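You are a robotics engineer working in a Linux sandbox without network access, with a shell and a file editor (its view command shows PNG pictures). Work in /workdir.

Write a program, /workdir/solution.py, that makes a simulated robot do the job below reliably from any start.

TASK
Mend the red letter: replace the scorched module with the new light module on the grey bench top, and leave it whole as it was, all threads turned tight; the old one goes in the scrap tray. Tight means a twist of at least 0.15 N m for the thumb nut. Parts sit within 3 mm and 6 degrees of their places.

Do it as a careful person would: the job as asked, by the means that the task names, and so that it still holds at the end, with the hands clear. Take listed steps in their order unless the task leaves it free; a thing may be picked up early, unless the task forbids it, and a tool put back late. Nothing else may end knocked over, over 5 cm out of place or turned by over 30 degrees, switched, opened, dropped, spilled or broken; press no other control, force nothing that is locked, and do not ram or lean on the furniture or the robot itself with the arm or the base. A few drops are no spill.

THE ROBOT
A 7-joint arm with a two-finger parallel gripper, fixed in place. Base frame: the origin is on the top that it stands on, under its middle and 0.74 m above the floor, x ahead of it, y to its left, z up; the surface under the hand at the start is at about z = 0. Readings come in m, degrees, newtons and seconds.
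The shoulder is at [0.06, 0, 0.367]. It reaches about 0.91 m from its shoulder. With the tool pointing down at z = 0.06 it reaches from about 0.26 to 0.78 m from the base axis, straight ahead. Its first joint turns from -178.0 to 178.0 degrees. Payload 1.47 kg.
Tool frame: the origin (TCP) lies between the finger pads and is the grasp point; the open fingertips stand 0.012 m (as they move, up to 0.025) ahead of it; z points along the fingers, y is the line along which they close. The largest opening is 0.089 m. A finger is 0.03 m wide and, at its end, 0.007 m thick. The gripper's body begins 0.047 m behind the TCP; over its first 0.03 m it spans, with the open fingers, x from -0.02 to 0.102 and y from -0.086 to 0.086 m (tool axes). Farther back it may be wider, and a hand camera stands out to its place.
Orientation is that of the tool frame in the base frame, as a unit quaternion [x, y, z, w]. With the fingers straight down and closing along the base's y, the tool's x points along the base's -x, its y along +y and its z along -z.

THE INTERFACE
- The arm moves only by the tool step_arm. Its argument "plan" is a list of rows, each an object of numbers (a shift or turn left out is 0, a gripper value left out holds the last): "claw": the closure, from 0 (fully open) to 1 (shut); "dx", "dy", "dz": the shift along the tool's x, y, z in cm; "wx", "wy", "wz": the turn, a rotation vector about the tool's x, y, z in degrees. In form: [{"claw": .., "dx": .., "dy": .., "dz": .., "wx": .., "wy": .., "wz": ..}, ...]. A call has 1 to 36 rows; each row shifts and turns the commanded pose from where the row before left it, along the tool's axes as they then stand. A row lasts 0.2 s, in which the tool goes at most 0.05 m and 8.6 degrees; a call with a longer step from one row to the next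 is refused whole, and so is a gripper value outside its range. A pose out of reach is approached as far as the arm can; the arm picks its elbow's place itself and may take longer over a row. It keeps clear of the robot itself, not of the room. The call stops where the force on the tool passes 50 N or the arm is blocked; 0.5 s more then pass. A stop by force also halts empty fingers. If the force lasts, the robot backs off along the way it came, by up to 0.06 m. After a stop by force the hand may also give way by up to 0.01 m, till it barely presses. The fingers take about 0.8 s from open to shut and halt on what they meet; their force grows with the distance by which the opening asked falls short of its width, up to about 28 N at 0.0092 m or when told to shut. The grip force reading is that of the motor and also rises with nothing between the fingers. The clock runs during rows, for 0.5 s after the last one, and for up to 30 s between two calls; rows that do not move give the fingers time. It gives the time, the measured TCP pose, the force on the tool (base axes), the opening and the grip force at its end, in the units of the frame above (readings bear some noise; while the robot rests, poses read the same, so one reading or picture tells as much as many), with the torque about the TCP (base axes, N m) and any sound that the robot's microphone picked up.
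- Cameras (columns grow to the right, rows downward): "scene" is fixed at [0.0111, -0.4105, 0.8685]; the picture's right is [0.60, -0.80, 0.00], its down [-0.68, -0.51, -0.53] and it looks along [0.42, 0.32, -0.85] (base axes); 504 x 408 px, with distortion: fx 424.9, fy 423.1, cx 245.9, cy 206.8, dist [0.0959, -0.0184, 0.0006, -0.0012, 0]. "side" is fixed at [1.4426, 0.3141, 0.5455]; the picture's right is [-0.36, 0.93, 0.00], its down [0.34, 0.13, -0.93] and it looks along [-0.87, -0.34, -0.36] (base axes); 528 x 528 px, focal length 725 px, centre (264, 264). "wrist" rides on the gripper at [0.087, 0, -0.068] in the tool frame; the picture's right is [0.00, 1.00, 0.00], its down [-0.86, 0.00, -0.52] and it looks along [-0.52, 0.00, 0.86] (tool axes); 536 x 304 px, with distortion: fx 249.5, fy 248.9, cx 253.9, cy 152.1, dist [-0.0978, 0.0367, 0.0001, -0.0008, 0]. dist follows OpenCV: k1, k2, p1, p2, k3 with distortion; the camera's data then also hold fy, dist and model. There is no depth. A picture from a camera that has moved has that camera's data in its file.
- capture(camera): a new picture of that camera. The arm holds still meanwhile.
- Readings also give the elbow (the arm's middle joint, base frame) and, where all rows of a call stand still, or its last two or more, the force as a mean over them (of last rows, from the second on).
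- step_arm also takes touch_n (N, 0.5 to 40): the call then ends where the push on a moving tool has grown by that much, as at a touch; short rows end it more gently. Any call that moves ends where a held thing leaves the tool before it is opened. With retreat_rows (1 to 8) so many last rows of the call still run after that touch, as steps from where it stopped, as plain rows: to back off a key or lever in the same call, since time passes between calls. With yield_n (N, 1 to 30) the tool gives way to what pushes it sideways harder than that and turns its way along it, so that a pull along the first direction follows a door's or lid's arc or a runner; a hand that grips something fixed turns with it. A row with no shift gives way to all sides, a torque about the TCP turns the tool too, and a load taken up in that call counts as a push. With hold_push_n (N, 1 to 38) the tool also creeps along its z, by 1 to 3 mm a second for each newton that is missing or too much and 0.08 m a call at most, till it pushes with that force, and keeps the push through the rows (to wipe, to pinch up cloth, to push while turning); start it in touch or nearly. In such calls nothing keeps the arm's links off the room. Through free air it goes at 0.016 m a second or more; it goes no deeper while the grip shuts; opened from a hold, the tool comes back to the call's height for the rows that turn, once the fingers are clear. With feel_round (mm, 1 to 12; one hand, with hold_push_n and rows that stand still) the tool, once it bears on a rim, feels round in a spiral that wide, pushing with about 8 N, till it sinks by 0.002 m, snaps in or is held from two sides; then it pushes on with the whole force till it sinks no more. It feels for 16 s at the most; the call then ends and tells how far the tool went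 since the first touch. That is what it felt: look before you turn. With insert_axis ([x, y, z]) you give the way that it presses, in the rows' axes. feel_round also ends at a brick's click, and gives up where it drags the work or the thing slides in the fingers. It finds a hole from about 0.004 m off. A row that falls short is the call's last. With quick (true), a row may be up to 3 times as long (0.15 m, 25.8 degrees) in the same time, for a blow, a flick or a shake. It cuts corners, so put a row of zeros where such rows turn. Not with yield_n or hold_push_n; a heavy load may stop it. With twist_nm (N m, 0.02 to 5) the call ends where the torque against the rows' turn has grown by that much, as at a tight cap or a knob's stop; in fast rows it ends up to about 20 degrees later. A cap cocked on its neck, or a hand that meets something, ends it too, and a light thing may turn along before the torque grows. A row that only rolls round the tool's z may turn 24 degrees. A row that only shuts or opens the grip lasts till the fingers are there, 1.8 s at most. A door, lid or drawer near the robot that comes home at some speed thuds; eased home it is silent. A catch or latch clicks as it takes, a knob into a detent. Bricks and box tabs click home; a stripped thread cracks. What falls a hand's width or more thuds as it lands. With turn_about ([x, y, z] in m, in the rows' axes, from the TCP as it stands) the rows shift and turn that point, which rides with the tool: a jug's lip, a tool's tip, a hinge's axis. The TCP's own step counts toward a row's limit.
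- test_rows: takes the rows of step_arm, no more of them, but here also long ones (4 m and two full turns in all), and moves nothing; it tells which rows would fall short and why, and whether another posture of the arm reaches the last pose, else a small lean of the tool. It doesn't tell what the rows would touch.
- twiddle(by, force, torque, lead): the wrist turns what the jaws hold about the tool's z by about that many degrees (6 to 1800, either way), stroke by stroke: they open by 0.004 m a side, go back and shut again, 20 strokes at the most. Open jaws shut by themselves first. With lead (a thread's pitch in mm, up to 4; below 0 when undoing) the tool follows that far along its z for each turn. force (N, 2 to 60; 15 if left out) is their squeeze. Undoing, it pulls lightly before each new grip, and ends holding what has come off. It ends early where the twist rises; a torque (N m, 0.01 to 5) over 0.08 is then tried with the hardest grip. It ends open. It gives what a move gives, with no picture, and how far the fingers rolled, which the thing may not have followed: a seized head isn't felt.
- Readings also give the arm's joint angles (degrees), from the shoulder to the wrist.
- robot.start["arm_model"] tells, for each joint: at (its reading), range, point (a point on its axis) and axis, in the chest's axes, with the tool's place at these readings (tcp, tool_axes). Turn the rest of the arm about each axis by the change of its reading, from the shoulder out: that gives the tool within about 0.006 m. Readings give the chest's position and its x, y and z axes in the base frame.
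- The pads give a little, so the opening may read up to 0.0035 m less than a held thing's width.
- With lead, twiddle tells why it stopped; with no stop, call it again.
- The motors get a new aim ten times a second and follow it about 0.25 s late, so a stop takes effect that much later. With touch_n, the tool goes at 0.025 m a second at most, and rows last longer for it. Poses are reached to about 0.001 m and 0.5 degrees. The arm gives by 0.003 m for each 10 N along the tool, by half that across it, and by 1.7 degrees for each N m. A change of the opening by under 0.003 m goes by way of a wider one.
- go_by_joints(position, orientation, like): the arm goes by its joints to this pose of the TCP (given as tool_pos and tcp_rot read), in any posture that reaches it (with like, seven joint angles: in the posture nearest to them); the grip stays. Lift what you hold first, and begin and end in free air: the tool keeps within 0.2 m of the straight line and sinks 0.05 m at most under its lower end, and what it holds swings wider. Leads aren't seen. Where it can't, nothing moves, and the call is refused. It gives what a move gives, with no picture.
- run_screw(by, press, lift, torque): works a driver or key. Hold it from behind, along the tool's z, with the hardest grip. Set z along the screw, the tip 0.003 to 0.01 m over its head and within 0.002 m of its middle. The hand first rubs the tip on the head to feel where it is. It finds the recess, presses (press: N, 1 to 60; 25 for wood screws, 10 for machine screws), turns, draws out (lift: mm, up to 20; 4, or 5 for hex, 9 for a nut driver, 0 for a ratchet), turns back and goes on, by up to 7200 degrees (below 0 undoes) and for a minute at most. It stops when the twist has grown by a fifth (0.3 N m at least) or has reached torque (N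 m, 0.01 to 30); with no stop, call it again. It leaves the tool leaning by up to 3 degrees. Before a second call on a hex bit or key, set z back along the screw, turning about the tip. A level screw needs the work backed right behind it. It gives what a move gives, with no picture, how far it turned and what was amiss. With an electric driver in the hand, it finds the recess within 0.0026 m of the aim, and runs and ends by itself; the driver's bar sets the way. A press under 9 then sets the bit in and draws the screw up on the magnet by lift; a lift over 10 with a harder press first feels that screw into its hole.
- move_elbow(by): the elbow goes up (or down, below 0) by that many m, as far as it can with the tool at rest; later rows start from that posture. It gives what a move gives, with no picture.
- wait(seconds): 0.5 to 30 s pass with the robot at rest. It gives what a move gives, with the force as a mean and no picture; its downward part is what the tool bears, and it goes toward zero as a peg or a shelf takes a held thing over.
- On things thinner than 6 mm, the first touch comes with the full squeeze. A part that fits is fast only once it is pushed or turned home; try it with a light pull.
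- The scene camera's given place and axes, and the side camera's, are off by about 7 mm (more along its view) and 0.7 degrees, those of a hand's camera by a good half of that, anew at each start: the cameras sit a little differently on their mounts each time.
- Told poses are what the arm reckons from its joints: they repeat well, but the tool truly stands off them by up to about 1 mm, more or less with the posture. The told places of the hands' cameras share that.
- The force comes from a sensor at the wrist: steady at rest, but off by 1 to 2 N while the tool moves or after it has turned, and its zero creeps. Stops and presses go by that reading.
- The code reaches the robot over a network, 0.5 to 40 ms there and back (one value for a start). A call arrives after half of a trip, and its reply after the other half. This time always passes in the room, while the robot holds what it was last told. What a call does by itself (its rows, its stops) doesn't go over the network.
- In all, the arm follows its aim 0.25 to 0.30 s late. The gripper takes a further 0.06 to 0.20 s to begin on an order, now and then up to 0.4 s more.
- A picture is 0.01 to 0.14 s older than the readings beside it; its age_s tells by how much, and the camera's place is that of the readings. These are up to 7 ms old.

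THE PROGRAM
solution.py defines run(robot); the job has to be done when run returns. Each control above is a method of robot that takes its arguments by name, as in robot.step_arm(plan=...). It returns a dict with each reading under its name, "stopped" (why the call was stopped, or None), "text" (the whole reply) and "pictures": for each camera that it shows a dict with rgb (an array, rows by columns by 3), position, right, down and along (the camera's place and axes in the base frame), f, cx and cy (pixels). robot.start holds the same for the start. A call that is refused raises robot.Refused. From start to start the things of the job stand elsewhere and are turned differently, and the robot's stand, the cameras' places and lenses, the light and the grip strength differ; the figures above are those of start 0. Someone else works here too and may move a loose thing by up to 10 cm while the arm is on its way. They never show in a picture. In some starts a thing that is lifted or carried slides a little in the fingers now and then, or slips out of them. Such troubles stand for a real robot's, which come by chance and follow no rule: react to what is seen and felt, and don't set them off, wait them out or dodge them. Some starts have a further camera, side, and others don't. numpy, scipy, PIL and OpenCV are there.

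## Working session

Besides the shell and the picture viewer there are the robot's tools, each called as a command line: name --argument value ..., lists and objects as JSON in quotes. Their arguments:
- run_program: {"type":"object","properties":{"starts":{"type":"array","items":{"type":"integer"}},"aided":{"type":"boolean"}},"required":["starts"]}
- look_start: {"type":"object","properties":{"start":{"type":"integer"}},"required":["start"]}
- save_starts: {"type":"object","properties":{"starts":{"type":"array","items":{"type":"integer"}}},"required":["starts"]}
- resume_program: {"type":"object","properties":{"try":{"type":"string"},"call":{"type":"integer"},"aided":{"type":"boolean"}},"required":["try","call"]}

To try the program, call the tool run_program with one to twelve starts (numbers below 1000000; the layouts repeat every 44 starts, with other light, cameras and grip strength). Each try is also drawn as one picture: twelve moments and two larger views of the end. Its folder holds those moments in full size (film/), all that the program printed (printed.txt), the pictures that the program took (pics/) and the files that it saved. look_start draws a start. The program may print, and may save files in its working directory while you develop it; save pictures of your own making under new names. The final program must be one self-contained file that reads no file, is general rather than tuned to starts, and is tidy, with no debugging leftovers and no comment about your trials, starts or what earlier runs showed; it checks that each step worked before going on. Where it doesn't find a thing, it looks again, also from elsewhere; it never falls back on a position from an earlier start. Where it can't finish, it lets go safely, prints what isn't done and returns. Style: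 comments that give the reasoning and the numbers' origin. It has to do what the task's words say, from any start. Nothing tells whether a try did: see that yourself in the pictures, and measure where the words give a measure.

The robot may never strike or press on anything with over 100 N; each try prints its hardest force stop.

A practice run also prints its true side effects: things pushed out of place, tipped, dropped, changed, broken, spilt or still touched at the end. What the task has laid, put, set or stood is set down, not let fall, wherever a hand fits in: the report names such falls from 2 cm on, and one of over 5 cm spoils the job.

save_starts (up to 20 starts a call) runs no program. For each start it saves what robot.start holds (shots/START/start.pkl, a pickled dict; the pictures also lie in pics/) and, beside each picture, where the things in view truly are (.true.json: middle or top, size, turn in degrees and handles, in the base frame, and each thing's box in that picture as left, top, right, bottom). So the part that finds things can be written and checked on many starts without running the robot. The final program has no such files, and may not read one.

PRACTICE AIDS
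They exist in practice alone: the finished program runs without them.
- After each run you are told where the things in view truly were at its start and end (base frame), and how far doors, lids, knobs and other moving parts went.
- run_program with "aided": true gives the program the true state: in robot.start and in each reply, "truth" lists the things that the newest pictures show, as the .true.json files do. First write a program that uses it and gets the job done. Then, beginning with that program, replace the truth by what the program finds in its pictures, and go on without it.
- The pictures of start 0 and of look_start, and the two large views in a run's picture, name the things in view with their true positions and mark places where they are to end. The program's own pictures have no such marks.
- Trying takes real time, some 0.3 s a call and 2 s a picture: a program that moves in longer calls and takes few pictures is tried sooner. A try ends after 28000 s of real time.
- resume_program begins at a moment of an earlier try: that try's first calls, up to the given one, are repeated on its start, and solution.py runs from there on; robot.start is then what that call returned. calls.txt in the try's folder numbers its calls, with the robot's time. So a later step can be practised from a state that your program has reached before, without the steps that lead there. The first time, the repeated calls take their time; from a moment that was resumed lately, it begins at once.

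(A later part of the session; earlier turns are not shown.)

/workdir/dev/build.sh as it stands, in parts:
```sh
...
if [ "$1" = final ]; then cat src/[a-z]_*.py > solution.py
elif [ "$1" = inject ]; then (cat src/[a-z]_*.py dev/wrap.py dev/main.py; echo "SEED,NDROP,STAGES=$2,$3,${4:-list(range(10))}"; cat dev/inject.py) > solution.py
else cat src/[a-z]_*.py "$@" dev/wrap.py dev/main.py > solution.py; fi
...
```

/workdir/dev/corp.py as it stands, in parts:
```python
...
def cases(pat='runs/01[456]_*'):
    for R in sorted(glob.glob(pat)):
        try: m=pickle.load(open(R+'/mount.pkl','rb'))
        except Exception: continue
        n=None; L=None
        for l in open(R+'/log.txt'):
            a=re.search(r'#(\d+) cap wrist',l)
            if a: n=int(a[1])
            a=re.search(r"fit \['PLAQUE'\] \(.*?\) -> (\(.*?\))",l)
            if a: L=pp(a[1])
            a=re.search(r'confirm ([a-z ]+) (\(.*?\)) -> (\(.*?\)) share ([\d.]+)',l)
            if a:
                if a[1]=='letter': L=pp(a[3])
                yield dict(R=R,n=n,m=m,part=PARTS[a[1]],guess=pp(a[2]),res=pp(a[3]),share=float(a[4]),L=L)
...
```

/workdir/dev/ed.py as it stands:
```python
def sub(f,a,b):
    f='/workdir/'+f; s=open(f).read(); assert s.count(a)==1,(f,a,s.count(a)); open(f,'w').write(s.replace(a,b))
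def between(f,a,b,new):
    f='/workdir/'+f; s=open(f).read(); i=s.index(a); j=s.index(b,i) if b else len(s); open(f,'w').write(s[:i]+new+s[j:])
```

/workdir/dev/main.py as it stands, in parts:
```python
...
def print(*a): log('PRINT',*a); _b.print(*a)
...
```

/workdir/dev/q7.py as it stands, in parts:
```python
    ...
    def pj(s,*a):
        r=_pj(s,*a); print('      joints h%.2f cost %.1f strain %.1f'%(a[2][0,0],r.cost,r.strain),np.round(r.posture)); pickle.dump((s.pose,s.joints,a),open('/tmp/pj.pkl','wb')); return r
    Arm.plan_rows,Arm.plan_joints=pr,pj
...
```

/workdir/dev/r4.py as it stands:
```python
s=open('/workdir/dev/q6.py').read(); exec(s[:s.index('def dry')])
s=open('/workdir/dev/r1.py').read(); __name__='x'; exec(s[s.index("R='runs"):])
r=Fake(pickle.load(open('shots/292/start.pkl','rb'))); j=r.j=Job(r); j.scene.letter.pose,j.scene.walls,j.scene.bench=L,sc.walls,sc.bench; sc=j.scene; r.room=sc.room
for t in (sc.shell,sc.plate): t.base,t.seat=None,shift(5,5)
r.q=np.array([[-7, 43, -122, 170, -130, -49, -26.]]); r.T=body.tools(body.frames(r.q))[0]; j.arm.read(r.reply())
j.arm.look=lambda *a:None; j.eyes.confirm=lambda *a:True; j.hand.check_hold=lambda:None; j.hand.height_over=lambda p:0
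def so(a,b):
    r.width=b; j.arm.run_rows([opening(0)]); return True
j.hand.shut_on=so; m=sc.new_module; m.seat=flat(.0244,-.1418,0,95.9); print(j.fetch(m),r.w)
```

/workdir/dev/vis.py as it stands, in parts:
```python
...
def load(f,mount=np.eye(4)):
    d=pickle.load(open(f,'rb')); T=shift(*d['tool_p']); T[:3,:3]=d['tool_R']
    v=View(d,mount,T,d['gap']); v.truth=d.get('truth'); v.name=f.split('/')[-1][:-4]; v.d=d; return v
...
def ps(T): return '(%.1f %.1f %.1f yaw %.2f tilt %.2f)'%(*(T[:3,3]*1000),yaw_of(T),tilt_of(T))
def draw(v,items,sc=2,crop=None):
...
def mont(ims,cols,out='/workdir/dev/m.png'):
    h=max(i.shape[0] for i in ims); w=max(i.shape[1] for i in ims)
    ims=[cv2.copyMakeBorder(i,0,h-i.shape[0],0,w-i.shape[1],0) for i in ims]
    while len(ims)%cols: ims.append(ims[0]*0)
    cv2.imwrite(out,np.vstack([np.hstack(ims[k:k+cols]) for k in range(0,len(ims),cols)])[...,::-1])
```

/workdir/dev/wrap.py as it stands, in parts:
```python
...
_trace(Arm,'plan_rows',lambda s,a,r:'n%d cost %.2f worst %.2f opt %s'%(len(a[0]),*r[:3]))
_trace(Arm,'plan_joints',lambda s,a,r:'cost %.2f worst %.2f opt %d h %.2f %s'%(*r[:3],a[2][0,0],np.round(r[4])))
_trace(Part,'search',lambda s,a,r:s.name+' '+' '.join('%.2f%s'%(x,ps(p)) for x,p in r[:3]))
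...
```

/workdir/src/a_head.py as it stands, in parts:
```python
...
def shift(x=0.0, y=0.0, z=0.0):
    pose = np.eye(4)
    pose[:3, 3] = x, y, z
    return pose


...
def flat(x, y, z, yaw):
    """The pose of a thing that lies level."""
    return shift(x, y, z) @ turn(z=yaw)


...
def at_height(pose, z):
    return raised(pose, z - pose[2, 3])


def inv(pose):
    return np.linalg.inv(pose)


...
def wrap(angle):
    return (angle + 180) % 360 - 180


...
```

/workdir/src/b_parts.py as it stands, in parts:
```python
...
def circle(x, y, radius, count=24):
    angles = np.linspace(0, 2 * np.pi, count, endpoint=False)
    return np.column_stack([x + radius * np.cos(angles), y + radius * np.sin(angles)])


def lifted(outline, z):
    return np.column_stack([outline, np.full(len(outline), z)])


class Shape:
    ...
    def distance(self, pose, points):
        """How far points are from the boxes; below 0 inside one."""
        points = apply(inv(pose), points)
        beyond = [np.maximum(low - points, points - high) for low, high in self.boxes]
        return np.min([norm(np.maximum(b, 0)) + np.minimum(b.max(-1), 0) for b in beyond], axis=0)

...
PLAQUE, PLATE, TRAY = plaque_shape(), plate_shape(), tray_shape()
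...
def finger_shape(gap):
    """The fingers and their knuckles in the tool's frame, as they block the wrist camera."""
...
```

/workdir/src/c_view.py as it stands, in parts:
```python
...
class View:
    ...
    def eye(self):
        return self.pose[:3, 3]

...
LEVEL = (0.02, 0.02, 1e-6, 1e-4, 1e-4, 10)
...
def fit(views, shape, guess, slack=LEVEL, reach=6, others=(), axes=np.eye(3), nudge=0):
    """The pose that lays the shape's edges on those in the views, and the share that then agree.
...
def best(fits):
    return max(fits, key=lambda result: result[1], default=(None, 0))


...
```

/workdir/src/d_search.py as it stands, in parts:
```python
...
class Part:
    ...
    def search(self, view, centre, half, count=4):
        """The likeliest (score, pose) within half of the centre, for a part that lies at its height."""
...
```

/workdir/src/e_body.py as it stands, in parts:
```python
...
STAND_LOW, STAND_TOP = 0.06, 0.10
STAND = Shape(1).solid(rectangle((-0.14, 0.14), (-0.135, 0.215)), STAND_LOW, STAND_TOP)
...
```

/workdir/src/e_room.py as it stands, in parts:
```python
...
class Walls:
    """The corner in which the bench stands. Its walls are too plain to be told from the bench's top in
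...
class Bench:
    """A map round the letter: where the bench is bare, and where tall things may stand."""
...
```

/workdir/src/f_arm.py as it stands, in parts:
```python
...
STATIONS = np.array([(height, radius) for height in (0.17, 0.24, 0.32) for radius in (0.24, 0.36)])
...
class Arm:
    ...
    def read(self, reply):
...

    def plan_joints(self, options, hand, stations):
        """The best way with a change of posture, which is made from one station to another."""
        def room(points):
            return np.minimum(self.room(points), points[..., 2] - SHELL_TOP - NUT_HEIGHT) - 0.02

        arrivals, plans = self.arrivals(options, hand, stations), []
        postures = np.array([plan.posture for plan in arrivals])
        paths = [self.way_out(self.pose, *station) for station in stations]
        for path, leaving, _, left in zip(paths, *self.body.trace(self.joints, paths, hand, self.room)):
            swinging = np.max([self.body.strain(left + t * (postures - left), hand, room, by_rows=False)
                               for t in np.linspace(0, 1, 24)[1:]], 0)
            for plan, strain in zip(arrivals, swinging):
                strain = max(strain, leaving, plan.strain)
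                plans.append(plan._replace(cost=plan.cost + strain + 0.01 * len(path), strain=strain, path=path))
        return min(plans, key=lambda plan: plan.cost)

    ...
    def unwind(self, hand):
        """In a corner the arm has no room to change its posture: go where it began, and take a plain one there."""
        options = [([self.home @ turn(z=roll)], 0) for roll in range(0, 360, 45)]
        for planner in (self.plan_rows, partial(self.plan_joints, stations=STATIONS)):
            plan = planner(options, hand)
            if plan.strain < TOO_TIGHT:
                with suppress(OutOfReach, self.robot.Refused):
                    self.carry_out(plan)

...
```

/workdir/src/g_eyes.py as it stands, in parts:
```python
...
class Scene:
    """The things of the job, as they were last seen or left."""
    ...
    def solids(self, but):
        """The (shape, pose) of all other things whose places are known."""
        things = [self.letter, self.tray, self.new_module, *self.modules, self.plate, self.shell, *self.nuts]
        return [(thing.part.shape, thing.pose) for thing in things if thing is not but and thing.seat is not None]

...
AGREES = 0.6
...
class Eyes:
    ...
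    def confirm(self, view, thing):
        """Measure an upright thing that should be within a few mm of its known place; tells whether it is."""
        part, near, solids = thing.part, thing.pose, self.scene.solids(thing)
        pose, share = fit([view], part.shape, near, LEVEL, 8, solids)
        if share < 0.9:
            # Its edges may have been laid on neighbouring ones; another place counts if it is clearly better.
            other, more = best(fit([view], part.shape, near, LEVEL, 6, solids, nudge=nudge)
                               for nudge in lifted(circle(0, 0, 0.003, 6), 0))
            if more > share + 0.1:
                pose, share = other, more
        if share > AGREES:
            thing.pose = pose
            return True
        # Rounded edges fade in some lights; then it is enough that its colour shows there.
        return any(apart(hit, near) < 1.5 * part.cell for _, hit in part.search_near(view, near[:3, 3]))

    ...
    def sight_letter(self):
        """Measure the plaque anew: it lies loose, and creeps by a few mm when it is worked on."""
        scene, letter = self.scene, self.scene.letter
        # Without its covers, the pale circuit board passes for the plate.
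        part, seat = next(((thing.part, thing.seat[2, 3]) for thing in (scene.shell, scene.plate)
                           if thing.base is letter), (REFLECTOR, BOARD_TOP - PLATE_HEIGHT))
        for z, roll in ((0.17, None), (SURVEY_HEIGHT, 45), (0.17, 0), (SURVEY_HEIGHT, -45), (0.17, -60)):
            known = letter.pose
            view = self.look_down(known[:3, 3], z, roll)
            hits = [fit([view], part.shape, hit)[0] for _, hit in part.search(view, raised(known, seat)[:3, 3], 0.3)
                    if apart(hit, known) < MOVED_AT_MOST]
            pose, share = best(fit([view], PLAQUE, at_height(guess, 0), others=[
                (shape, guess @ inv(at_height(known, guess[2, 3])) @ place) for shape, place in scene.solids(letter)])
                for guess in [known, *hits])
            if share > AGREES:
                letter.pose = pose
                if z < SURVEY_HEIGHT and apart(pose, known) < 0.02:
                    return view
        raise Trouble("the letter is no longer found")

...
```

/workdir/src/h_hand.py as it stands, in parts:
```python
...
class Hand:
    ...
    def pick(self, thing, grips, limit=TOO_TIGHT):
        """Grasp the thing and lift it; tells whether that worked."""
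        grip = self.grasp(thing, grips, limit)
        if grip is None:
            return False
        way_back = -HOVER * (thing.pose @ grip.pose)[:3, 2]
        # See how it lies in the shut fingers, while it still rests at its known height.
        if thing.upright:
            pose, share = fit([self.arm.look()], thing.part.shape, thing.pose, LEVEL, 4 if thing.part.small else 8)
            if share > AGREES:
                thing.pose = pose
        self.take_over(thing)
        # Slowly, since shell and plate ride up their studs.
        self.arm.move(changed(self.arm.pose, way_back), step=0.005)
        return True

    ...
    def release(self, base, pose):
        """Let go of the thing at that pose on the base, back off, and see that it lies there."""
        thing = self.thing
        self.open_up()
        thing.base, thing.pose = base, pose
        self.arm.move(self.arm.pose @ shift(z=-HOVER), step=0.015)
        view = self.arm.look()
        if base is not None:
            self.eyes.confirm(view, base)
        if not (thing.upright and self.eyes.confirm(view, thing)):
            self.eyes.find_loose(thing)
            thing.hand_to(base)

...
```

```bash
cd /workdir; python - <<'E'
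exec(open('/workdir/dev/ed.py').read())
sub('src/f_arm.py','partial(self.plan_joints, stations=STATIONS))','self.plan_joints)')
sub('src/f_arm.py','def plan_joints(self, options, hand, stations):','def plan_joints(self, options, hand, stations=STATIONS):')
sub('dev/wrap.py',"'cost %.2f worst %.2f opt %d h %.2f %s'%(*r[:3],a[2][0,0],np.round(r[4]))","'cost %.2f worst %.2f opt %d %s'%(*r[:3],np.round(r[4]))")
for f in ('dev/q6.py','dev/q7.py'): sub(f,"joints h%.2f cost %.1f strain %.1f'%(a[2][0,0],r.cost","joints cost %.1f strain %.1f'%(r.cost")
E
python dev/r4.py -v 2>&1 | grep -v "cross\|leave" | cut -c1-140 | tail -n +13
```

```text
      rows n8 cost 0.3 strain 0.0
    (438.7 195.3 322.8 yaw 180.00 tilt 180.00) [  76.   47.  -84.   95. -133.  -83.  -13.] 0.0
      joints cost 1.3 strain 0.0 [ 27.  -8.   0. 126.   0.  62. -63.]
    (438.7 195.3 322.8 yaw 180.00 tilt 180.00) [  76.   47.  -84.   95. -133.  -83.  -13.] 0.0
    J [ 64.  34. -63. 103. -99. -47. -25.]
    J [ 52.  20. -42. 110. -66. -11. -38.]
    J [ 40.   6. -21. 118. -33.  26. -50.]
    J [ 27.  -8.   0. 126.   0.  62. -63.]
    (438.7 195.3 322.8 yaw 90.00 tilt 180.00) [ 27.  -8.   0. 126.   0.  62. -63.] 0.0
      rows n144 cost 10.0 strain 5.4
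      joints cost 9.6 strain 3.7 [  18.   40. -122.  135.   16.   96.  143.]
    (438.7 195.3 322.8 yaw 90.00 tilt 180.00) [ 27.  -8.   0. 126.   0.  62. -63.] 0.0
    J [ 25.   4. -30. 129.   4.  70. -11.]
    J [ 23.  16. -61. 131.   8.  79.  40.]
    J [ 21.  28. -91. 133.  12.  87.  92.]
    J [  18.   40. -122.  135.   16.   96.  143.]
    (27.8 -174.3 58.4 yaw 95.90 tilt 140.00) [-29.  39. -54. 150.  35.  56. 144.] 2.6
    (25.1 -148.7 27.8 yaw 95.90 tilt 140.00) [-33.  43. -46. 152.  42.  50. 140.] 3.7
    (27.8 -174.3 58.4 yaw 95.90 tilt 140.00) [-29.  39. -54. 150.  34.  56. 144.] 2.6
    (31.8 -213.2 105.0 yaw 95.90 tilt 149.93) [-13.  27. -73. 153.  27.  54. 149.] 1.3
      rows n72 cost 0.9 strain 0.1
    (461.0 -108.9 67.8 yaw -144.10 tilt 140.00) [ 40.  54. -47. 110.  14.  63. 131.] 0.0
    (461.0 -108.9 33.8 yaw -144.10 tilt 140.00) [ 38.  58. -44. 108.  16.  60. 131.] 0.1
    (461.0 -108.9 29.8 yaw -144.10 tilt 140.00) [ 37.  59. -43. 108.  16.  60. 131.] 0.1
    (481.8 -93.9 60.4 yaw -144.10 tilt 140.00) [ 39.  57. -45. 104.  14.  65. 132.] 0.1
    (512.1 -71.9 105.0 yaw -144.10 tilt 149.50) [ 40.  48. -47. 106.  16.  64. 130.] 0.0
      rows n2 cost 0.1 strain 0.0
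    (455.4 -113.0 69.8 yaw -144.10 tilt 180.00) [ 25.  28. -36. 138.  42.  24.  97.] 0.0
    (455.4 -113.0 29.8 yaw -144.10 tilt 180.00) [ 19.  35. -28. 135.  50.  20.  91.] 0.0
    (455.4 -113.0 69.8 yaw -144.10 tilt 180.00) [ 25.  28. -36. 138.  42.  24.  97.] 0.0
True 3.7071806560749074
```

```bash
cd /workdir; (OMP_NUM_THREADS=1 python dev/q6.py 1 $(seq 0 21) > /tmp/d0.txt 2>&1 &); (OMP_NUM_THREADS=1 python dev/q6.py 2 $(seq 22 43) > /tmp/d1.txt 2>&1 &) ; grep -n ">> \(take_off\|put_back\|scrap\|fit_new\|insert\|find_\|put_aside\|screw\|let_go\|check_l\)\|UNSEEN\|FOUND\|left the tool" runs/028_start299/log.txt | cut -c1-150; echo; grep -n ">> \(insert\|find_\|put_aside\|screw\|let_go\)\|UNSEEN\|FOUND\|left the tool" runs/028_start307/log.txt | cut -c1-150
```

```text
80:51 >> take_off_nut thumb nut(253.5 -347.8 50.0 y179.9 t0.0)
150:242 >> take_off_nut thumb nut(150.9 -189.8 50.0 y180.0 t0.0)
276:684 >> take_off_shell
326:727 >> put_aside red shell(203.9 -263.8 49.6 y-180.0 t0.2)
343:741 >> take_off_plate
397:779 >> scrap_old_module
398:779 >> find_on_bench scrap trayNone
410:785 >> find_scorched
455:812 >> fit_new_module
456:812 >> find_on_bench light moduleNone
501:842 >> insert
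514:852 >> put_back_plate
551:873 >> insert
562:883 >> put_back_shell
607:909 >> insert
623:945 >> put_back_nut thumb nut(177.2 -324.8 10.0 y0.2 t0.0)
659:965 >> insert
664:973 >> screw_down
707:1170 >> put_back_nut thumb nut(138.3 -288.5 10.0 y-135.5 t0.0)
743:1206 >> insert
750:1233 >> screw_down
839:1570    confirm letter (202.0 -264.6 -0.0 y179.5 t0.0) -> (202.0 -264.6 -0.0 y179.5 t0.0) share 0.61 UNSEEN
950:1918 >> insert
955:1926 >> screw_down
1044:2229 >> check_letter

329:724 >> put_aside red shell(205.9 -265.0 49.6 y179.9 t0.0)
393:778 >> find_on_bench scrap trayNone
405:783 >> find_scorched
451:810 >> find_on_bench light moduleNone
491:849 >> put_aside light module(43.5 -171.8 35.4 y1.7 t0.5)
536:878 >> insert
586:910 >> insert
635:940 >> insert
685:974 >> insert
691:983 >> screw_down
772:1217    confirm letter (206.0 -265.3 -0.0 y-179.9 t0.0) -> (206.0 -265.3 -0.0 y-179.9 t0.0) share 0.56 UNSEEN
773:1217 >> put_aside thumb nut(152.7 -191.3 80.9 y60.0 t0.3)
790:1230 >> find_again letter(206.0 -265.3 -0.0 y-179.9 t0.0)
825:1256 >> insert
833:1267 >> screw_down
```

```bash
cd /workdir; c() { sed -e "s/{'stopped': .stopped in row \([0-9]*\): the force on the tool changed.*/STOP\1/" -e "s/{'stopped': .stopped in row \([0-9]*\): the \(torque\|twist\).*/TWIST\1/" -e 's/, /,/g' -e 's/^[0-9]* //' | cut -c1-190; }; sed -n '736,756p;832,850p' runs/028_start299/log.txt | c; echo ....; sed -n '765,773p;790,800p' runs/028_start307/log.txt | c
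```

```text
   plan_joints cost 5.81 worst 0.00 opt 37 h 0.17 [  21.   46. -113.  147. -132.  -65.  100.] 1.3s
#431 step n=36 t755 (150.2 -203.2 108.5 y87.1 t0.3) F [-1.7,1.3,-0.1] T [-0.19,-0.24,0.0] g22.8/27 q [-29,-18,-52,176,-44,21,-125] 
#432 step n=9 t757 (149.9 -189.6 109.9 y134.4 t0.4) F [-1.0,0.7,-0.22] T [-0.09,-0.15,-0.01] g22.8/28 q [-25,-24,-59,177,-54,26,-165] 
#433 test_rows {'n': 4} {}
#434 cap wrist
   held thumb nut moved [0. 0. 0.] [0. 0. 0.] share 0.94 (150.1 -190.5 82.3 y-165.6 t0.3) true
   confirm letter (202.8 -264.7 -0.0 y179.6 t0.0) -> (202.0 -264.6 -0.0 y179.5 t0.0) share 0.94 
>> insert
#435 step n=3 t759 (148.3 -189.6 109.5 y134.3 t0.6) F [-1.09,0.76,-0.29] T [-0.12,-0.15,-0.01] g22.8/28 q [-23,-26,-62,177,-56,28,-164] 
#436 step touch_n=4 n=5 t760 (148.4 -188.8 89.1 y134.4 t0.3) F [0.2,0.3,-0.3] T [-0.02,0.03,0.0] g22.8/28 q [-13,-14,-72,176,-60,16,-161] 
#437 step n=3 t761 (148.3 -189.2 90.2 y134.4 t0.6) F [0.02,-0.15,-0.4] T [0.0,0.01,0.0] g22.8/28 q [-13,-15,-73,176,-58,17,-162] 
#438 step touch_n=2 n=9 t763 (148.3 -190.1 85.8 y134.4 t0.6) F [0.0,0.1,-0.4] T [0.0,0.0,-0.01] g22.8/28 q [-4,-15,-82,175,-63,17,-158] STOP6
#439 step hold_push_n=3 n=24 t768 (148.2 -189.5 84.1 y134.5 t0.6) F [0.2,-0.2,-0.5] T [0.01,-0.01,0.0] g22.8/28 q [-3,-14,-84,175,-63,16,-159] 
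#440 step touch_n=2 n=3 t770 (148.2 -189.7 82.6 y134.5 t0.6) F [0.0,-0.1,0.1] T [0.0,-0.01,0.0] g22.8/27 q [0,-14,-87,174,-64,16,-157] STOP3
>> screw_down
#441 step twist_nm=0.1 n=3 t771 (148.1 -189.9 82.6 y104.3 t0.5) F [-1.1,0.9,2.6] T [-0.08,-0.07,0.0] g22.8/28 q [-2,-12,-84,175,-61,14,-130] 
#442 step n=4 t773 (147.8 -189.9 82.3 y134.6 t0.5) F [1.4,-0.3,0.1] T [-0.03,0.0,0.0] g22.8/28 q [2,-17,-90,174,-70,19,-154] 
#443 step twist_nm=0.1 n=4 t774 (148.2 -189.7 82.1 y74.5 t0.7) F [-0.9,1.7,8.6] T [-0.1,-0.15,-0.01] g22.8/27 q [-4,-10,-80,176,-55,12,-104] 
#444 step n=5 t778 (147.8 -189.6 82.5 y134.8 t0.8) F [0.4,-0.1,-0.2] T [-0.01,-0.01,0.0] g22.8/28 q [2,-17,-89,174,-68,19,-155] 
#445 step twist_nm=0.1 n=4 t779 (147.7 -189.9 82.4 y74.3 t0.7) F [-0.8,2.6,4.4] T [-0.07,-0.11,0.02] g22.8/28 q [-2,-11,-83,175,-58,13,-102] 
#446 step n=5 t782 (147.5 -190.0 82.2 y134.6 t0.8) F [-1.2,0.0,0.0] T [0.0,0.04,0.01] g22.8/28 q [3,-20,-92,173,-72,21,-153] 
#521 step n=1 t928 (148.2 -189.3 75.4 y114.2 t0.5) F [-0.9,-0.4,0.1] T [0.01,-0.06,0.22] g21.9/28 q [9,-25,-100,172,-81,25,-126] 
#522 step n=1 t928 (148.2 -189.4 75.4 y111.3 t0.4) F [-1.2,-0.4,1.3] T [0.0,-0.05,0.24] g22.4/28 q [9,-24,-100,172,-80,24,-123] 
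#523 step n=1 t929 (149.0 -188.5 75.2 y108.6 t0.5) F [1.0,1.3,0.7] T [-0.04,-0.12,0.28] g22.4/28 q [9,-24,-100,172,-80,24,-120] 
>> release letter(202.0 -264.6 -0.0 y179.5 t0.0)
#524 step n=1 t930 (148.4 -189.2 75.5 y108.0 t0.5) F [0.01,0.57,0.38] T [-0.04,-0.06,0.01] g36.4/0 q [9,-24,-100,172,-80,24,-120] 
#525 step n=5 t932 (148.3 -189.5 115.4 y108.0 t0.5) F [-0.51,0.4,0.29] T [-0.05,-0.04,0.01] g36.4/0 q [-16,-38,-73,175,-67,40,-132] 
#526 cap wrist
   confirm letter (202.0 -264.6 -0.0 y179.5 t0.0) -> (202.0 -264.6 -0.0 y179.5 t0.0) share 0.61 UNSEEN
   confirm thumb nut (148.7 -190.2 50.0 y179.5 t0.0) -> (148.0 -187.4 50.0 y179.5 t0.0) share 0.84 
>> fetch thumb nut(148.0 -187.4 50.0 y179.5 t0.0)
>> unscrew thumb nut(148.0 -187.4 50.0 y179.5 t0.0)
>> grasp thumb nut(148.0 -187.4 50.0 y179.5 t0.0)
   plan_rows n72 cost 9.26 worst 4.05 opt 41 0.3s
   plan_joints cost 6.19 worst 0.04 opt 29 h 0.17 [  14.   42.  -99.  152. -124.  -52.  155.] 1.6s
#527 step n=10 t936 (161.6 -217.9 239.6 y108.0 t0.5) F [-0.36,0.59,0.3] T [-0.05,-0.05,0.01] g36.4/0 q [-18,-59,-47,164,-42,70,-138] 
#528 go_b  t939 (194.1 -305.8 194.4 y45.6 t14.9) F [-1.1,1.0,0.0] T [-0.13,-0.15,0.06] g36.4/0 q [-9,-34,-61,161,-63,40,-64] 
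#529 go_b  t941 (218.0 -333.2 159.7 y-3.1 t23.1) F [-1.3,1.2,0.1] T [-0.16,-0.17,0.08] g36.4/0 q [-5,-8,-70,158,-82,8,8] 
#530 go_b  t943 (211.3 -293.9 141.2 y-50.8 t18.4) F [-1.0,1.2,0.2] T [-0.16,-0.13,0.03] g36.4/0 q [6,17,-87,156,-102,-22,80] 
#531 go_b  t945 (162.2 -217.1 169.3 y-105.4 t0.3) F [-0.3,0.5,0.2] T [-0.07,-0.05,0.0] g36.4/0 q [14,44,-99,152,-122,-54,153] 
....
#445 step n=4 t743 (141.3 -289.2 105.6 y-74.8 t0.2) F [0.04,0.15,-0.42] T [0.02,0.0,0.0] g22.7/28 q [-44,0,-30,164,1,16,0] 
   plan_rows n72 cost 5.38 worst 0.95 opt 40 0.6s
   plan_joints cost 5.81 worst 0.00 opt 29 h 0.17 [  22.   46. -113.  147. -133.  -65.  100.] 1.4s
#446 step n=28 t751 (153.3 -191.1 108.6 y120.1 t0.4) F [-0.5,-0.78,-1.39] T [0.11,-0.1,-0.01] g22.7/28 q [-34,-19,-45,178,-41,21,-159] 
#447 test_rows {'n': 4} {}
#448 cap wrist
   held thumb nut moved [0. 0. 0.] [0. 0. 0.] share 0.41 (152.7 -191.3 80.9 y60.0 t0.3) true
   confirm letter (206.0 -265.3 -0.0 y-179.9 t0.0) -> (206.0 -265.3 -0.0 y-179.9 t0.0) share 0.56 UNSEEN
>> put_aside thumb nut(152.7 -191.3 80.9 y60.0 t0.3)
>> find_again letter(206.0 -265.3 -0.0 y-179.9 t0.0)
>> sight_letter
#458 step n=4 t764 (406.8 -145.7 104.9 y90.2 t0.2) F [-0.17,0.06,0.36] T [0.03,0.02,0.0] g37.2/0 q [4,12,-24,148,14,21,-123] 
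   plan_rows n24 cost 0.08 worst 0.00 opt 0 0.4s
#459 step n=10 t767 (206.1 -264.9 169.9 y90.2 t0.2) F [-0.28,-0.21,0.14] T [0.02,0.06,-0.01] g37.2/0 q [-21,-19,-44,161,-23,35,-135] 
#460 cap wrist
   search red shell 0.65(206.0 -275.3 10.0 y179.8 t0.0) 0.2s
   fit ['SHELL'] (206.0 -275.3 10.0 y179.8 t0.0) -> (205.3 -273.8 10.0 y179.8 t0.0) 0.67
   fit ['PLAQUE'] (206.0 -265.3 0.0 y-179.9 t0.0) -> (205.8 -263.4 -0.0 y-179.9 t0.0) 1.00
   fit ['PLAQUE'] (205.3 -273.8 0.0 y179.8 t0.0) -> (205.8 -278.6 -0.0 y-179.9 t0.0) 0.89
>> fetch thumb nut(406.0 -145.3 0.0 y29.9 t0.2)
```

```bash
cd /workdir; cat > dev/r5.py <<'E'
exec(open('/workdir/dev/vis.py').read())
ims=[]
for R,n,L in (('299',526,flat(.202,-.2646,0,179.5)),('307',448,flat(.206,-.2653,0,-179.9)),('307',460,flat(.2058,-.2634,0,-179.9)),('307',460,flat(.2058,-.2786,0,-179.9))):
    R='runs/028_start%s/'%R; v=load(R+'s_%04d.pkl'%n,pickle.load(open(R+'mount.pkl','rb'))); sc=Scene(); sc.letter.pose=L; so=sc.solids(sc.letter)
    p,s=fit([v],PLAQUE,L,LEVEL,8,so); print(ps(p),s); ims.append(draw(v,[(PLAQUE,p,so)],sc=1.5))
mont(ims,2)
E
python dev/r5.py; cat src/c_view.py
```

```text
(199.9 -261.5 -0.0 yaw 178.66 tilt 0.00) 0.591304347826087
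(205.4 -264.4 -0.0 yaw -179.90 tilt 0.00) 0.6330275229357798
(205.8 -263.3 -0.0 yaw -179.92 tilt 0.00) 1.0
(205.8 -283.5 -0.0 yaw -179.95 tilt 0.00) 0.9529411764705882
# ---------------------------------------------------------------- measuring in pictures

class View:
    """A picture with its camera; a wrist picture also knows the tool and the fingers."""

    def __init__(self, picture, mount=np.eye(4), tool=None, gap=0.0):
        self.rgb = np.asarray(picture["rgb"], np.float32)
        self.smooth = cv2.GaussianBlur(self.rgb, (0, 0), 0.6)
        self.told = shift(*picture["position"])
        axes = np.column_stack([picture["right"], picture["down"], picture["along"]])
        self.told[:3, :3] = Rotation.from_matrix(axes).as_matrix()
        self.pose = self.told @ mount
        self.focal = np.array([picture["f"], picture.get("fy", picture["f"])])
        # The told centre counts from the picture's corner, OpenCV from the first pixel's middle.
        self.centre = np.array([picture["cx"], picture["cy"]]) - 0.5
        self.dist = np.asarray(picture.get("dist", np.zeros(5)), float)
        self.tool = tool
        self.fingers = [] if tool is None else [(finger_shape(gap), tool)]

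    @property
    def eye(self):
        return self.pose[:3, 3]

    def project(self, points):
        local = (np.asarray(points, float) - self.eye) @ self.pose[:3, :3]
        depth = np.maximum(local[..., 2], 1e-4)
        # Far outside the picture the lens polynomial would fold points back into it.
        x, y = np.clip(local[..., 0] / depth, -1.5, 1.5), np.clip(local[..., 1] / depth, -1.5, 1.5)
        k1, k2, p1, p2, k3 = self.dist
        r = x * x + y * y
        gain = 1 + r * (k1 + r * (k2 + r * k3))
        bent = np.stack([x * gain + 2 * p1 * x * y + p2 * (r + 2 * x * x),
                         y * gain + 2 * p2 * x * y + p1 * (r + 2 * y * y)], -1)
        return bent * self.focal + self.centre

    def shows(self, points, others=()):
        pixels = self.project(points)
        size = np.array(self.rgb.shape[1::-1])
        seen = ((pixels > 3) & (pixels < size - 4)).all(-1)
        for shape, pose in [*self.fingers, *others]:
            seen[seen] = ~shape.hides(pose, self.eye, points[seen], 0.0012)
        return seen

    def colours(self, pixels):
        grid = pixels.reshape(len(pixels), -1, 2).astype(np.float32)
        found = cv2.remap(self.smooth, grid, None, cv2.INTER_CUBIC, borderMode=cv2.BORDER_REPLICATE)
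        return found.reshape(*pixels.shape[:-1], 3)

    def rays_round(self, point, half, others):
        """The eye, direction and colour of rays that pass within half of a point, where nothing hides it."""
        towards = (point - self.eye) / norm(point - self.eye)
        square = level_grid((0, 0), half, half / 20, 0).reshape(-1, 3)
        points = point + Rotation.align_vectors([towards], [(0, 0, 1)])[0].apply(square)
        seen = self.shows(points - half * towards, others)
        return np.tile(self.eye, (seen.sum(), 1)), points[seen] - self.eye, self.colours(self.project(points))[seen]

    def match(self, shape, pose, reach, others=()):
        """Look for the picture's edge across each visible edge point, up to reach pixels off.

        Gives the points, how many pixels each moves across its edge per m along the base
        axes, and the distance to the picture's edge in pixels (nan where there is none).
        """
        points, tangents = shape.edges(apply(inv(pose), self.eye))
        points, tangents = apply(pose, points), tangents @ pose[:3, :3].T
        seen = self.shows(points, others) & ~shape.hides(pose, self.eye, points, -0.00002)
        points, tangents = points[seen], tangents[seen]
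        if not len(points):
            return points, points, np.zeros(0)
        pixels = self.project(points)
        slopes = np.stack([(self.project(points + 1e-5 * axis) - pixels) / 1e-5 for axis in np.eye(3)], -1)
        along = np.einsum("nij,nj->ni", slopes, tangents)
        along /= norm(along)[:, None] + 1e-9
        across = along[:, ::-1] * (1, -1)
        steps = np.arange(-reach - 1, reach + 1.1, 0.5)
        line = pixels[:, None] + steps[:, None] * across[:, None]
        profile = np.mean([self.colours(line + side * along[:, None]) for side in (-1, 0, 1)], axis=0)
        strength = norm(profile[:, 2:] - profile[:, :-2])
        before, here, after = strength[:, :-2], strength[:, 1:-1], strength[:, 2:]
        steps = steps[2:-2]
        # Grain makes slopes of about 2 grey levels a pixel. Of the steeper ones a near one is
        # preferred, since a part's own edge may run beside a stronger one.
        peaks = (here >= before) & (here > after) & (here > 4)
        merit = peaks * np.sqrt(here) * np.exp(-1.5 * (steps / reach) ** 2)
        best = np.arange(len(points)), merit.argmax(1)
        bend = np.minimum(before[best] - 2 * here[best] + after[best], -1e-6)
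        misses = steps[best[1]] + 0.25 * (before[best] - after[best]) / bend
        misses[merit[best] == 0] = np.nan
        return points, np.einsum("ni,nij->nj", across, slopes), misses


def weighted(rows, misses, reach):
    """Rows and right sides for least squares, with stray edges weighted down (Cauchy)."""
    found = ~np.isnan(misses)
    weights = 1 / np.sqrt(1 + (misses[found] / (0.25 * reach)) ** 2)
    return rows[found] * weights[:, None], misses[found] * weights


def motion_rows(points, slopes, origin):
    """How edge points move across their edges for a shift (m) and a turn (degrees) about origin."""
    return np.hstack([slopes, np.radians(np.cross(points - origin, slopes))])


# How far a guess may be off: along x, y, z (m) and about them (degrees).
FIXED = (1e-6, 1e-6, 1e-6, 1e-4, 1e-4, 1e-4)
LEVEL = (0.02, 0.02, 1e-6, 1e-4, 1e-4, 10)
FREE = (0.01, 0.01, 0.01, 10, 10, 10)


def fit(views, shape, guess, slack=LEVEL, reach=6, others=(), axes=np.eye(3), nudge=0):
    """The pose that lays the shape's edges on those in the views, and the share that then agree.

    The slack is meant along the given axes; others are the (shape, pose) of things in front.
    The search begins at the guess shifted by the nudge; what the views don't show stays as guessed.
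    """
    pose = changed(guess, nudge)
    prior = np.kron(np.eye(2), axes.T) / np.array(slack)[:, None]
    for span in np.maximum(2, np.round(reach * 0.8 ** np.arange(10))):
        rows, sides = [prior], [prior @ np.concatenate(change(pose, guess))]
        for view in views:
            points, slopes, misses = view.match(shape, pose, span, others)
            more_rows, more_sides = weighted(motion_rows(points, slopes, pose[:3, 3]), misses, span)
            rows.append(more_rows)
            sides.append(more_sides)
        step = np.linalg.lstsq(np.vstack(rows), np.concatenate(sides), rcond=None)[0]
        pose = changed(pose, step[:3], step[3:])
    # An edge agrees within the grain of the picture (0.7 pixels) and the error of the sizes (0.5 mm).
    agree = np.concatenate([np.abs(misses) < np.hypot(0.7, 0.0005 * norm(slopes))
                            for _, slopes, misses in (view.match(shape, pose, 3, others) for view in views)])
    return pose, agree.sum() / max(len(agree), 12)


def best(fits):
    return max(fits, key=lambda result: result[1], default=(None, 0))


def calibrate(views, things, mount):
    """How the wrist camera truly sits against its told place, from views of level things.

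    Seen from other places and with the wrist rolled other ways, an error of the mount moves
    a thing differently in each view, so the mount and the things' poses can be told apart.
    """
    poses = [pose for _, pose in things]
    # The mount is stated to be off by about 4 mm and 0.4 degrees.
    prior = np.diag(1 / np.array([0.004] * 3 + [0.4] * 3 + list(LEVEL) * len(things)))
    for span in (9, 9, 7, 5, 4, 3, 2, 2, 2):
        rows, sides = [prior], [prior[:, :6] @ np.concatenate(change(mount, np.eye(4)))]
        for view in views:
            for i, (shape, _) in enumerate(things):
                others = [(things[k][0], poses[k]) for k in range(i)]
                points, slopes, misses = view.match(shape, poses[i], span, others)
                block = np.zeros((len(points), len(prior)))
                block[:, :6] = -motion_rows(points, slopes, view.eye) @ np.kron(np.eye(2), view.pose[:3, :3])
                block[:, 6 * i + 6:6 * i + 12] = motion_rows(points, slopes, poses[i][:3, 3])
                more_rows, more_sides = weighted(block, misses, span)
                rows.append(more_rows)
                sides.append(more_sides)
        step = np.linalg.lstsq(np.vstack(rows), np.concatenate(sides), rcond=None)[0].reshape(-1, 6)
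        mount = mount @ shift(*step[0, :3]) @ turn(*step[0, 3:])
        poses = [changed(pose, part[:3], part[3:]) for pose, part in zip(poses, step[1:])]
        for view in views:
            view.pose = view.told @ mount
    return mount, poses
```

View /workdir/dev/m.png

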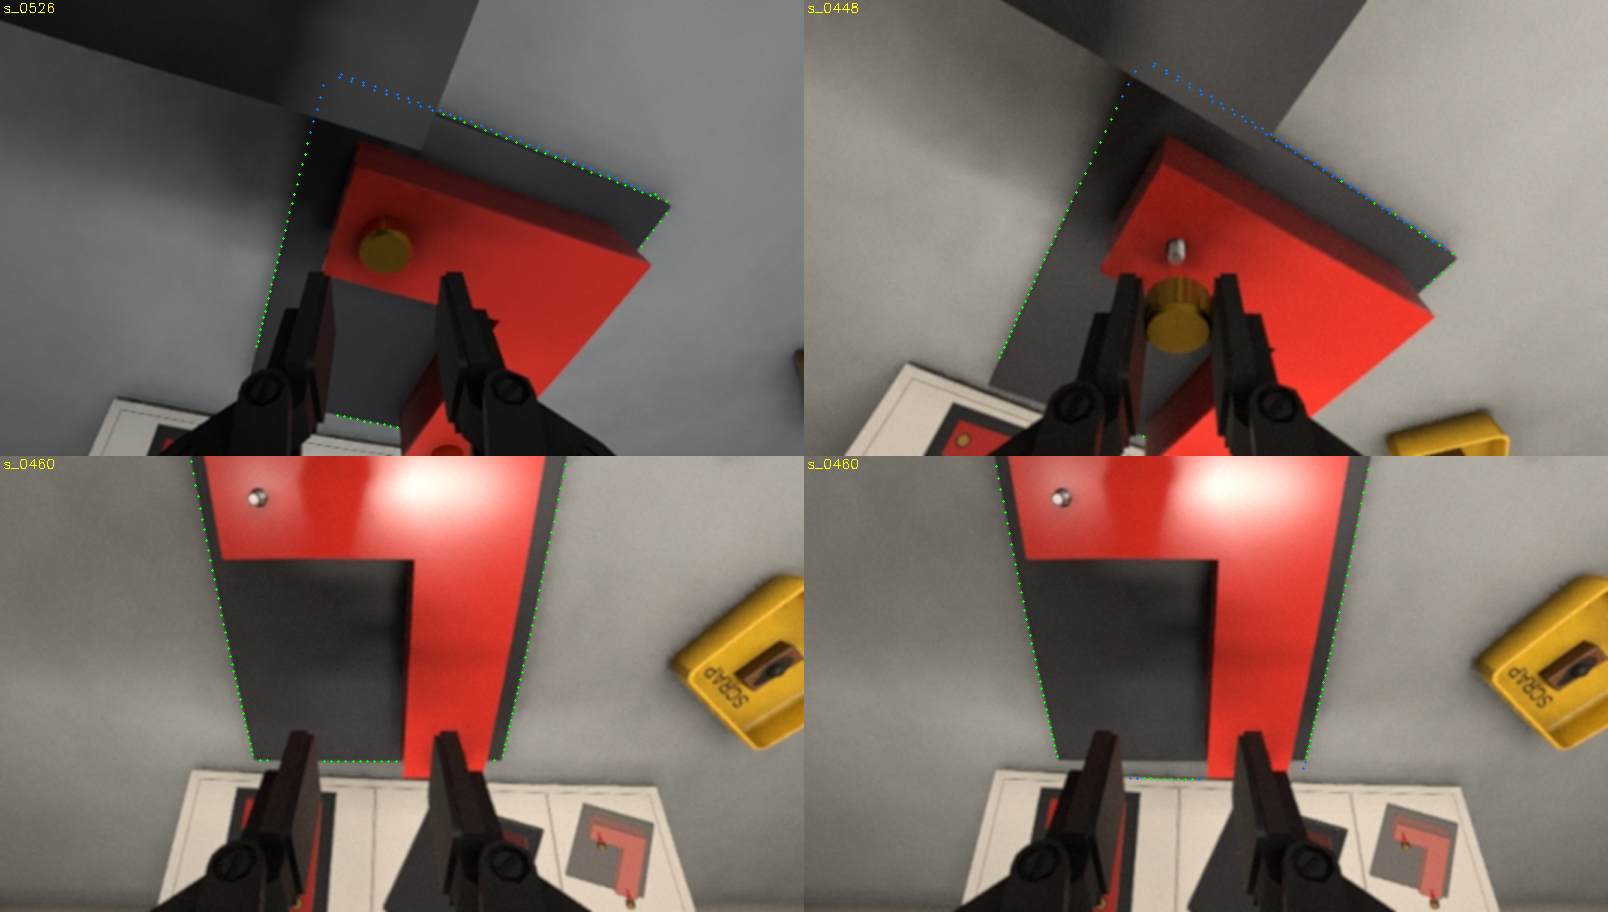

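```bash
cd /workdir; grep -n "\.fingers" src/*.py dev/*.py | head; python - <<'E'
exec(open('/workdir/dev/ed.py').read())
sub('src/c_view.py','''        self.fingers = [] if tool is None else [(finger_shape(gap), tool)]
''','''        self.robot_parts = [(STAND, np.eye(4))] + ([] if tool is None else [(finger_shape(gap), tool)])
''')
sub('src/c_view.py','[*self.fingers, *others]','[*self.robot_parts, *others]')
sub('src/c_view.py','''def calibrate(views''','''def unless_beaten(expected, others):
    """The expected fit, unless another is clearly better."""
    other = best(others)
    return other if other[1] > expected[1] + 0.1 else expected


def calibrate(views''')
between('src/g_eyes.py','''            # Its edges may have been laid on''','''        if share > AGREES:
            thing.pose = pose
            return True''','''            # Its edges may have been laid on neighbouring ones.
            pose, share = unless_beaten((pose, share), (fit([view], part.shape, near, LEVEL, 6, solids, nudge=nudge)
                                                        for nudge in lifted(circle(0, 0, 0.003, 6), 0)))
''')
between('src/g_eyes.py','''            pose, share = best(fit([view], PLAQUE, at_height(guess, 0), others=[''','''            if share > AGREES:
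                letter.pose''','''            unmoved, *moved = (fit([view], PLAQUE, at_height(guess, 0), others=[
                (shape, guess @ inv(at_height(known, guess[2, 3])) @ place) for shape, place in scene.solids(letter)])
                for guess in [known, *hits])
            pose, share = unless_beaten(unmoved, moved)
''')
sub('src/h_hand.py','''        if base is not None:
            self.eyes.confirm(view, base)
        if not (thing.upright''','''        if base is not None and not self.eyes.confirm(view, base) and base is self.scene.letter:
            self.eyes.sight_letter()
        if not (thing.upright''')
E
python dev/r5.py; sed -n '/^class Shape/,/^def ell/p' src/b_parts.py | sed -n '/def hides/,/^$/p'; cat /tmp/d0.txt /tmp/d1.txt
```

```text
src/c_view.py:18:        self.fingers = [] if tool is None else [(finger_shape(gap), tool)]
src/c_view.py:40:        for shape, pose in [*self.fingers, *others]:
(199.9 -261.5 -0.0 yaw 178.68 tilt 0.00) 0.7444444444444445
(205.4 -264.0 -0.0 yaw -179.93 tilt 0.00) 0.7439024390243902
(205.8 -263.3 -0.0 yaw -179.92 tilt 0.00) 1.0
(205.8 -283.5 -0.0 yaw -179.95 tilt 0.00) 0.9529411764705882
    def hides(self, pose, eye, points, grow):
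        """Which points can't be seen from the eye, with the boxes grown by that much."""
        back = inv(pose)
        eye, points = apply(back, eye), apply(back, points)
        rays = points - eye + 1e-12
        hidden = np.zeros(points.shape[:-1], bool)
        for low, high in self.boxes:
            a, b = (low - grow - eye) / rays, (high + grow - eye) / rays
            enter, leave = np.minimum(a, b).max(-1), np.maximum(a, b).min(-1)
            hidden |= (enter < leave) & (enter < 1) & (leave > 0)
        return hidden

22 0     0     2JJJJc4.0 0JJJJ 0JJ   0JJJJ 0     0     0     0     0     0     sim 599 cpu 24s
```

```bash
cd /workdir; cat > dev/r6.py <<'E'
exec(open('/workdir/dev/vis.py').read())
import re
ims=[]
for R in sorted(glob.glob('runs/02[68]_start*/')):
    t=open(R+'log.txt').read()
    if '>> take_off_shell' not in t: continue
    t=t[t.index('>> take_off_shell'):]; ns=[int(n) for n in re.findall(r'#(\d+) cap',t)[:4]]
    m=re.search(r"fit \['PLAQUE'\] .*? -> \((\S+) (\S+) \S+ y(\S+)",t); L=flat(float(m[1])/1e3,float(m[2])/1e3,0,float(m[3]))
    mount=pickle.load(open(R+'mount.pkl','rb')); views=[load(R+'s_%04d.pkl'%n,mount) for n in ns]
    b=Bench(views,L,Walls(L))
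    for v in views: v.robot_parts=v.robot_parts[1:]
    a=Bench(views,L,Walls(L))
    d=((a.inside_tall>0)!=(b.inside_tall>0)).sum(); print(R,d,((a.elbow_room>0)!=(b.elbow_room>0)).sum())
    if d>100:
        im=np.zeros(b.inside_tall.shape+(3,),np.uint8); im[...,0]=255*(b.inside_tall>0); im[...,1]=200*(a.inside_tall>0); im[...,2]=255*((STAND.distance(shift(z=-STAND_LOW),b.points)<=0)|(PLAQUE.distance(L,b.points)<=0)); ims.append(im[::-1].copy())
mont(ims,5)
E
python dev/r6.py
```

```text
runs/026_start224/ 0 21
runs/026_start226/ 35 20
runs/026_start229/ 6 4
runs/026_start233/ 11 22
runs/026_start239/ 0 34
runs/026_start241/ 0 30
runs/026_start244/ 0 20
runs/026_start247/ 12 16
runs/026_start248/ 0 27
runs/026_start249/ 40 22
runs/026_start252/ 0 38
runs/026_start258/ 16 15
runs/028_start265/ 6 14
runs/028_start266/ 0 33
runs/028_start283/ 0 36
runs/028_start286/ 0 34
runs/028_start292/ 0 41
runs/028_start295/ 0 35
runs/028_start299/ 0 27
runs/028_start301/ 6 7
runs/028_start303/ 0 21
runs/028_start304/ 14 17
runs/028_start307/ 0 40
runs/028_start336/ 0 26Traceback (most recent call last):
  File "/workdir/dev/r6.py", line 16, in <module>
    mont(ims,5)
    ~~~~^^^^^^^
  File "<string>", line 24, in mont
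ValueError: max() iterable argument is empty
```

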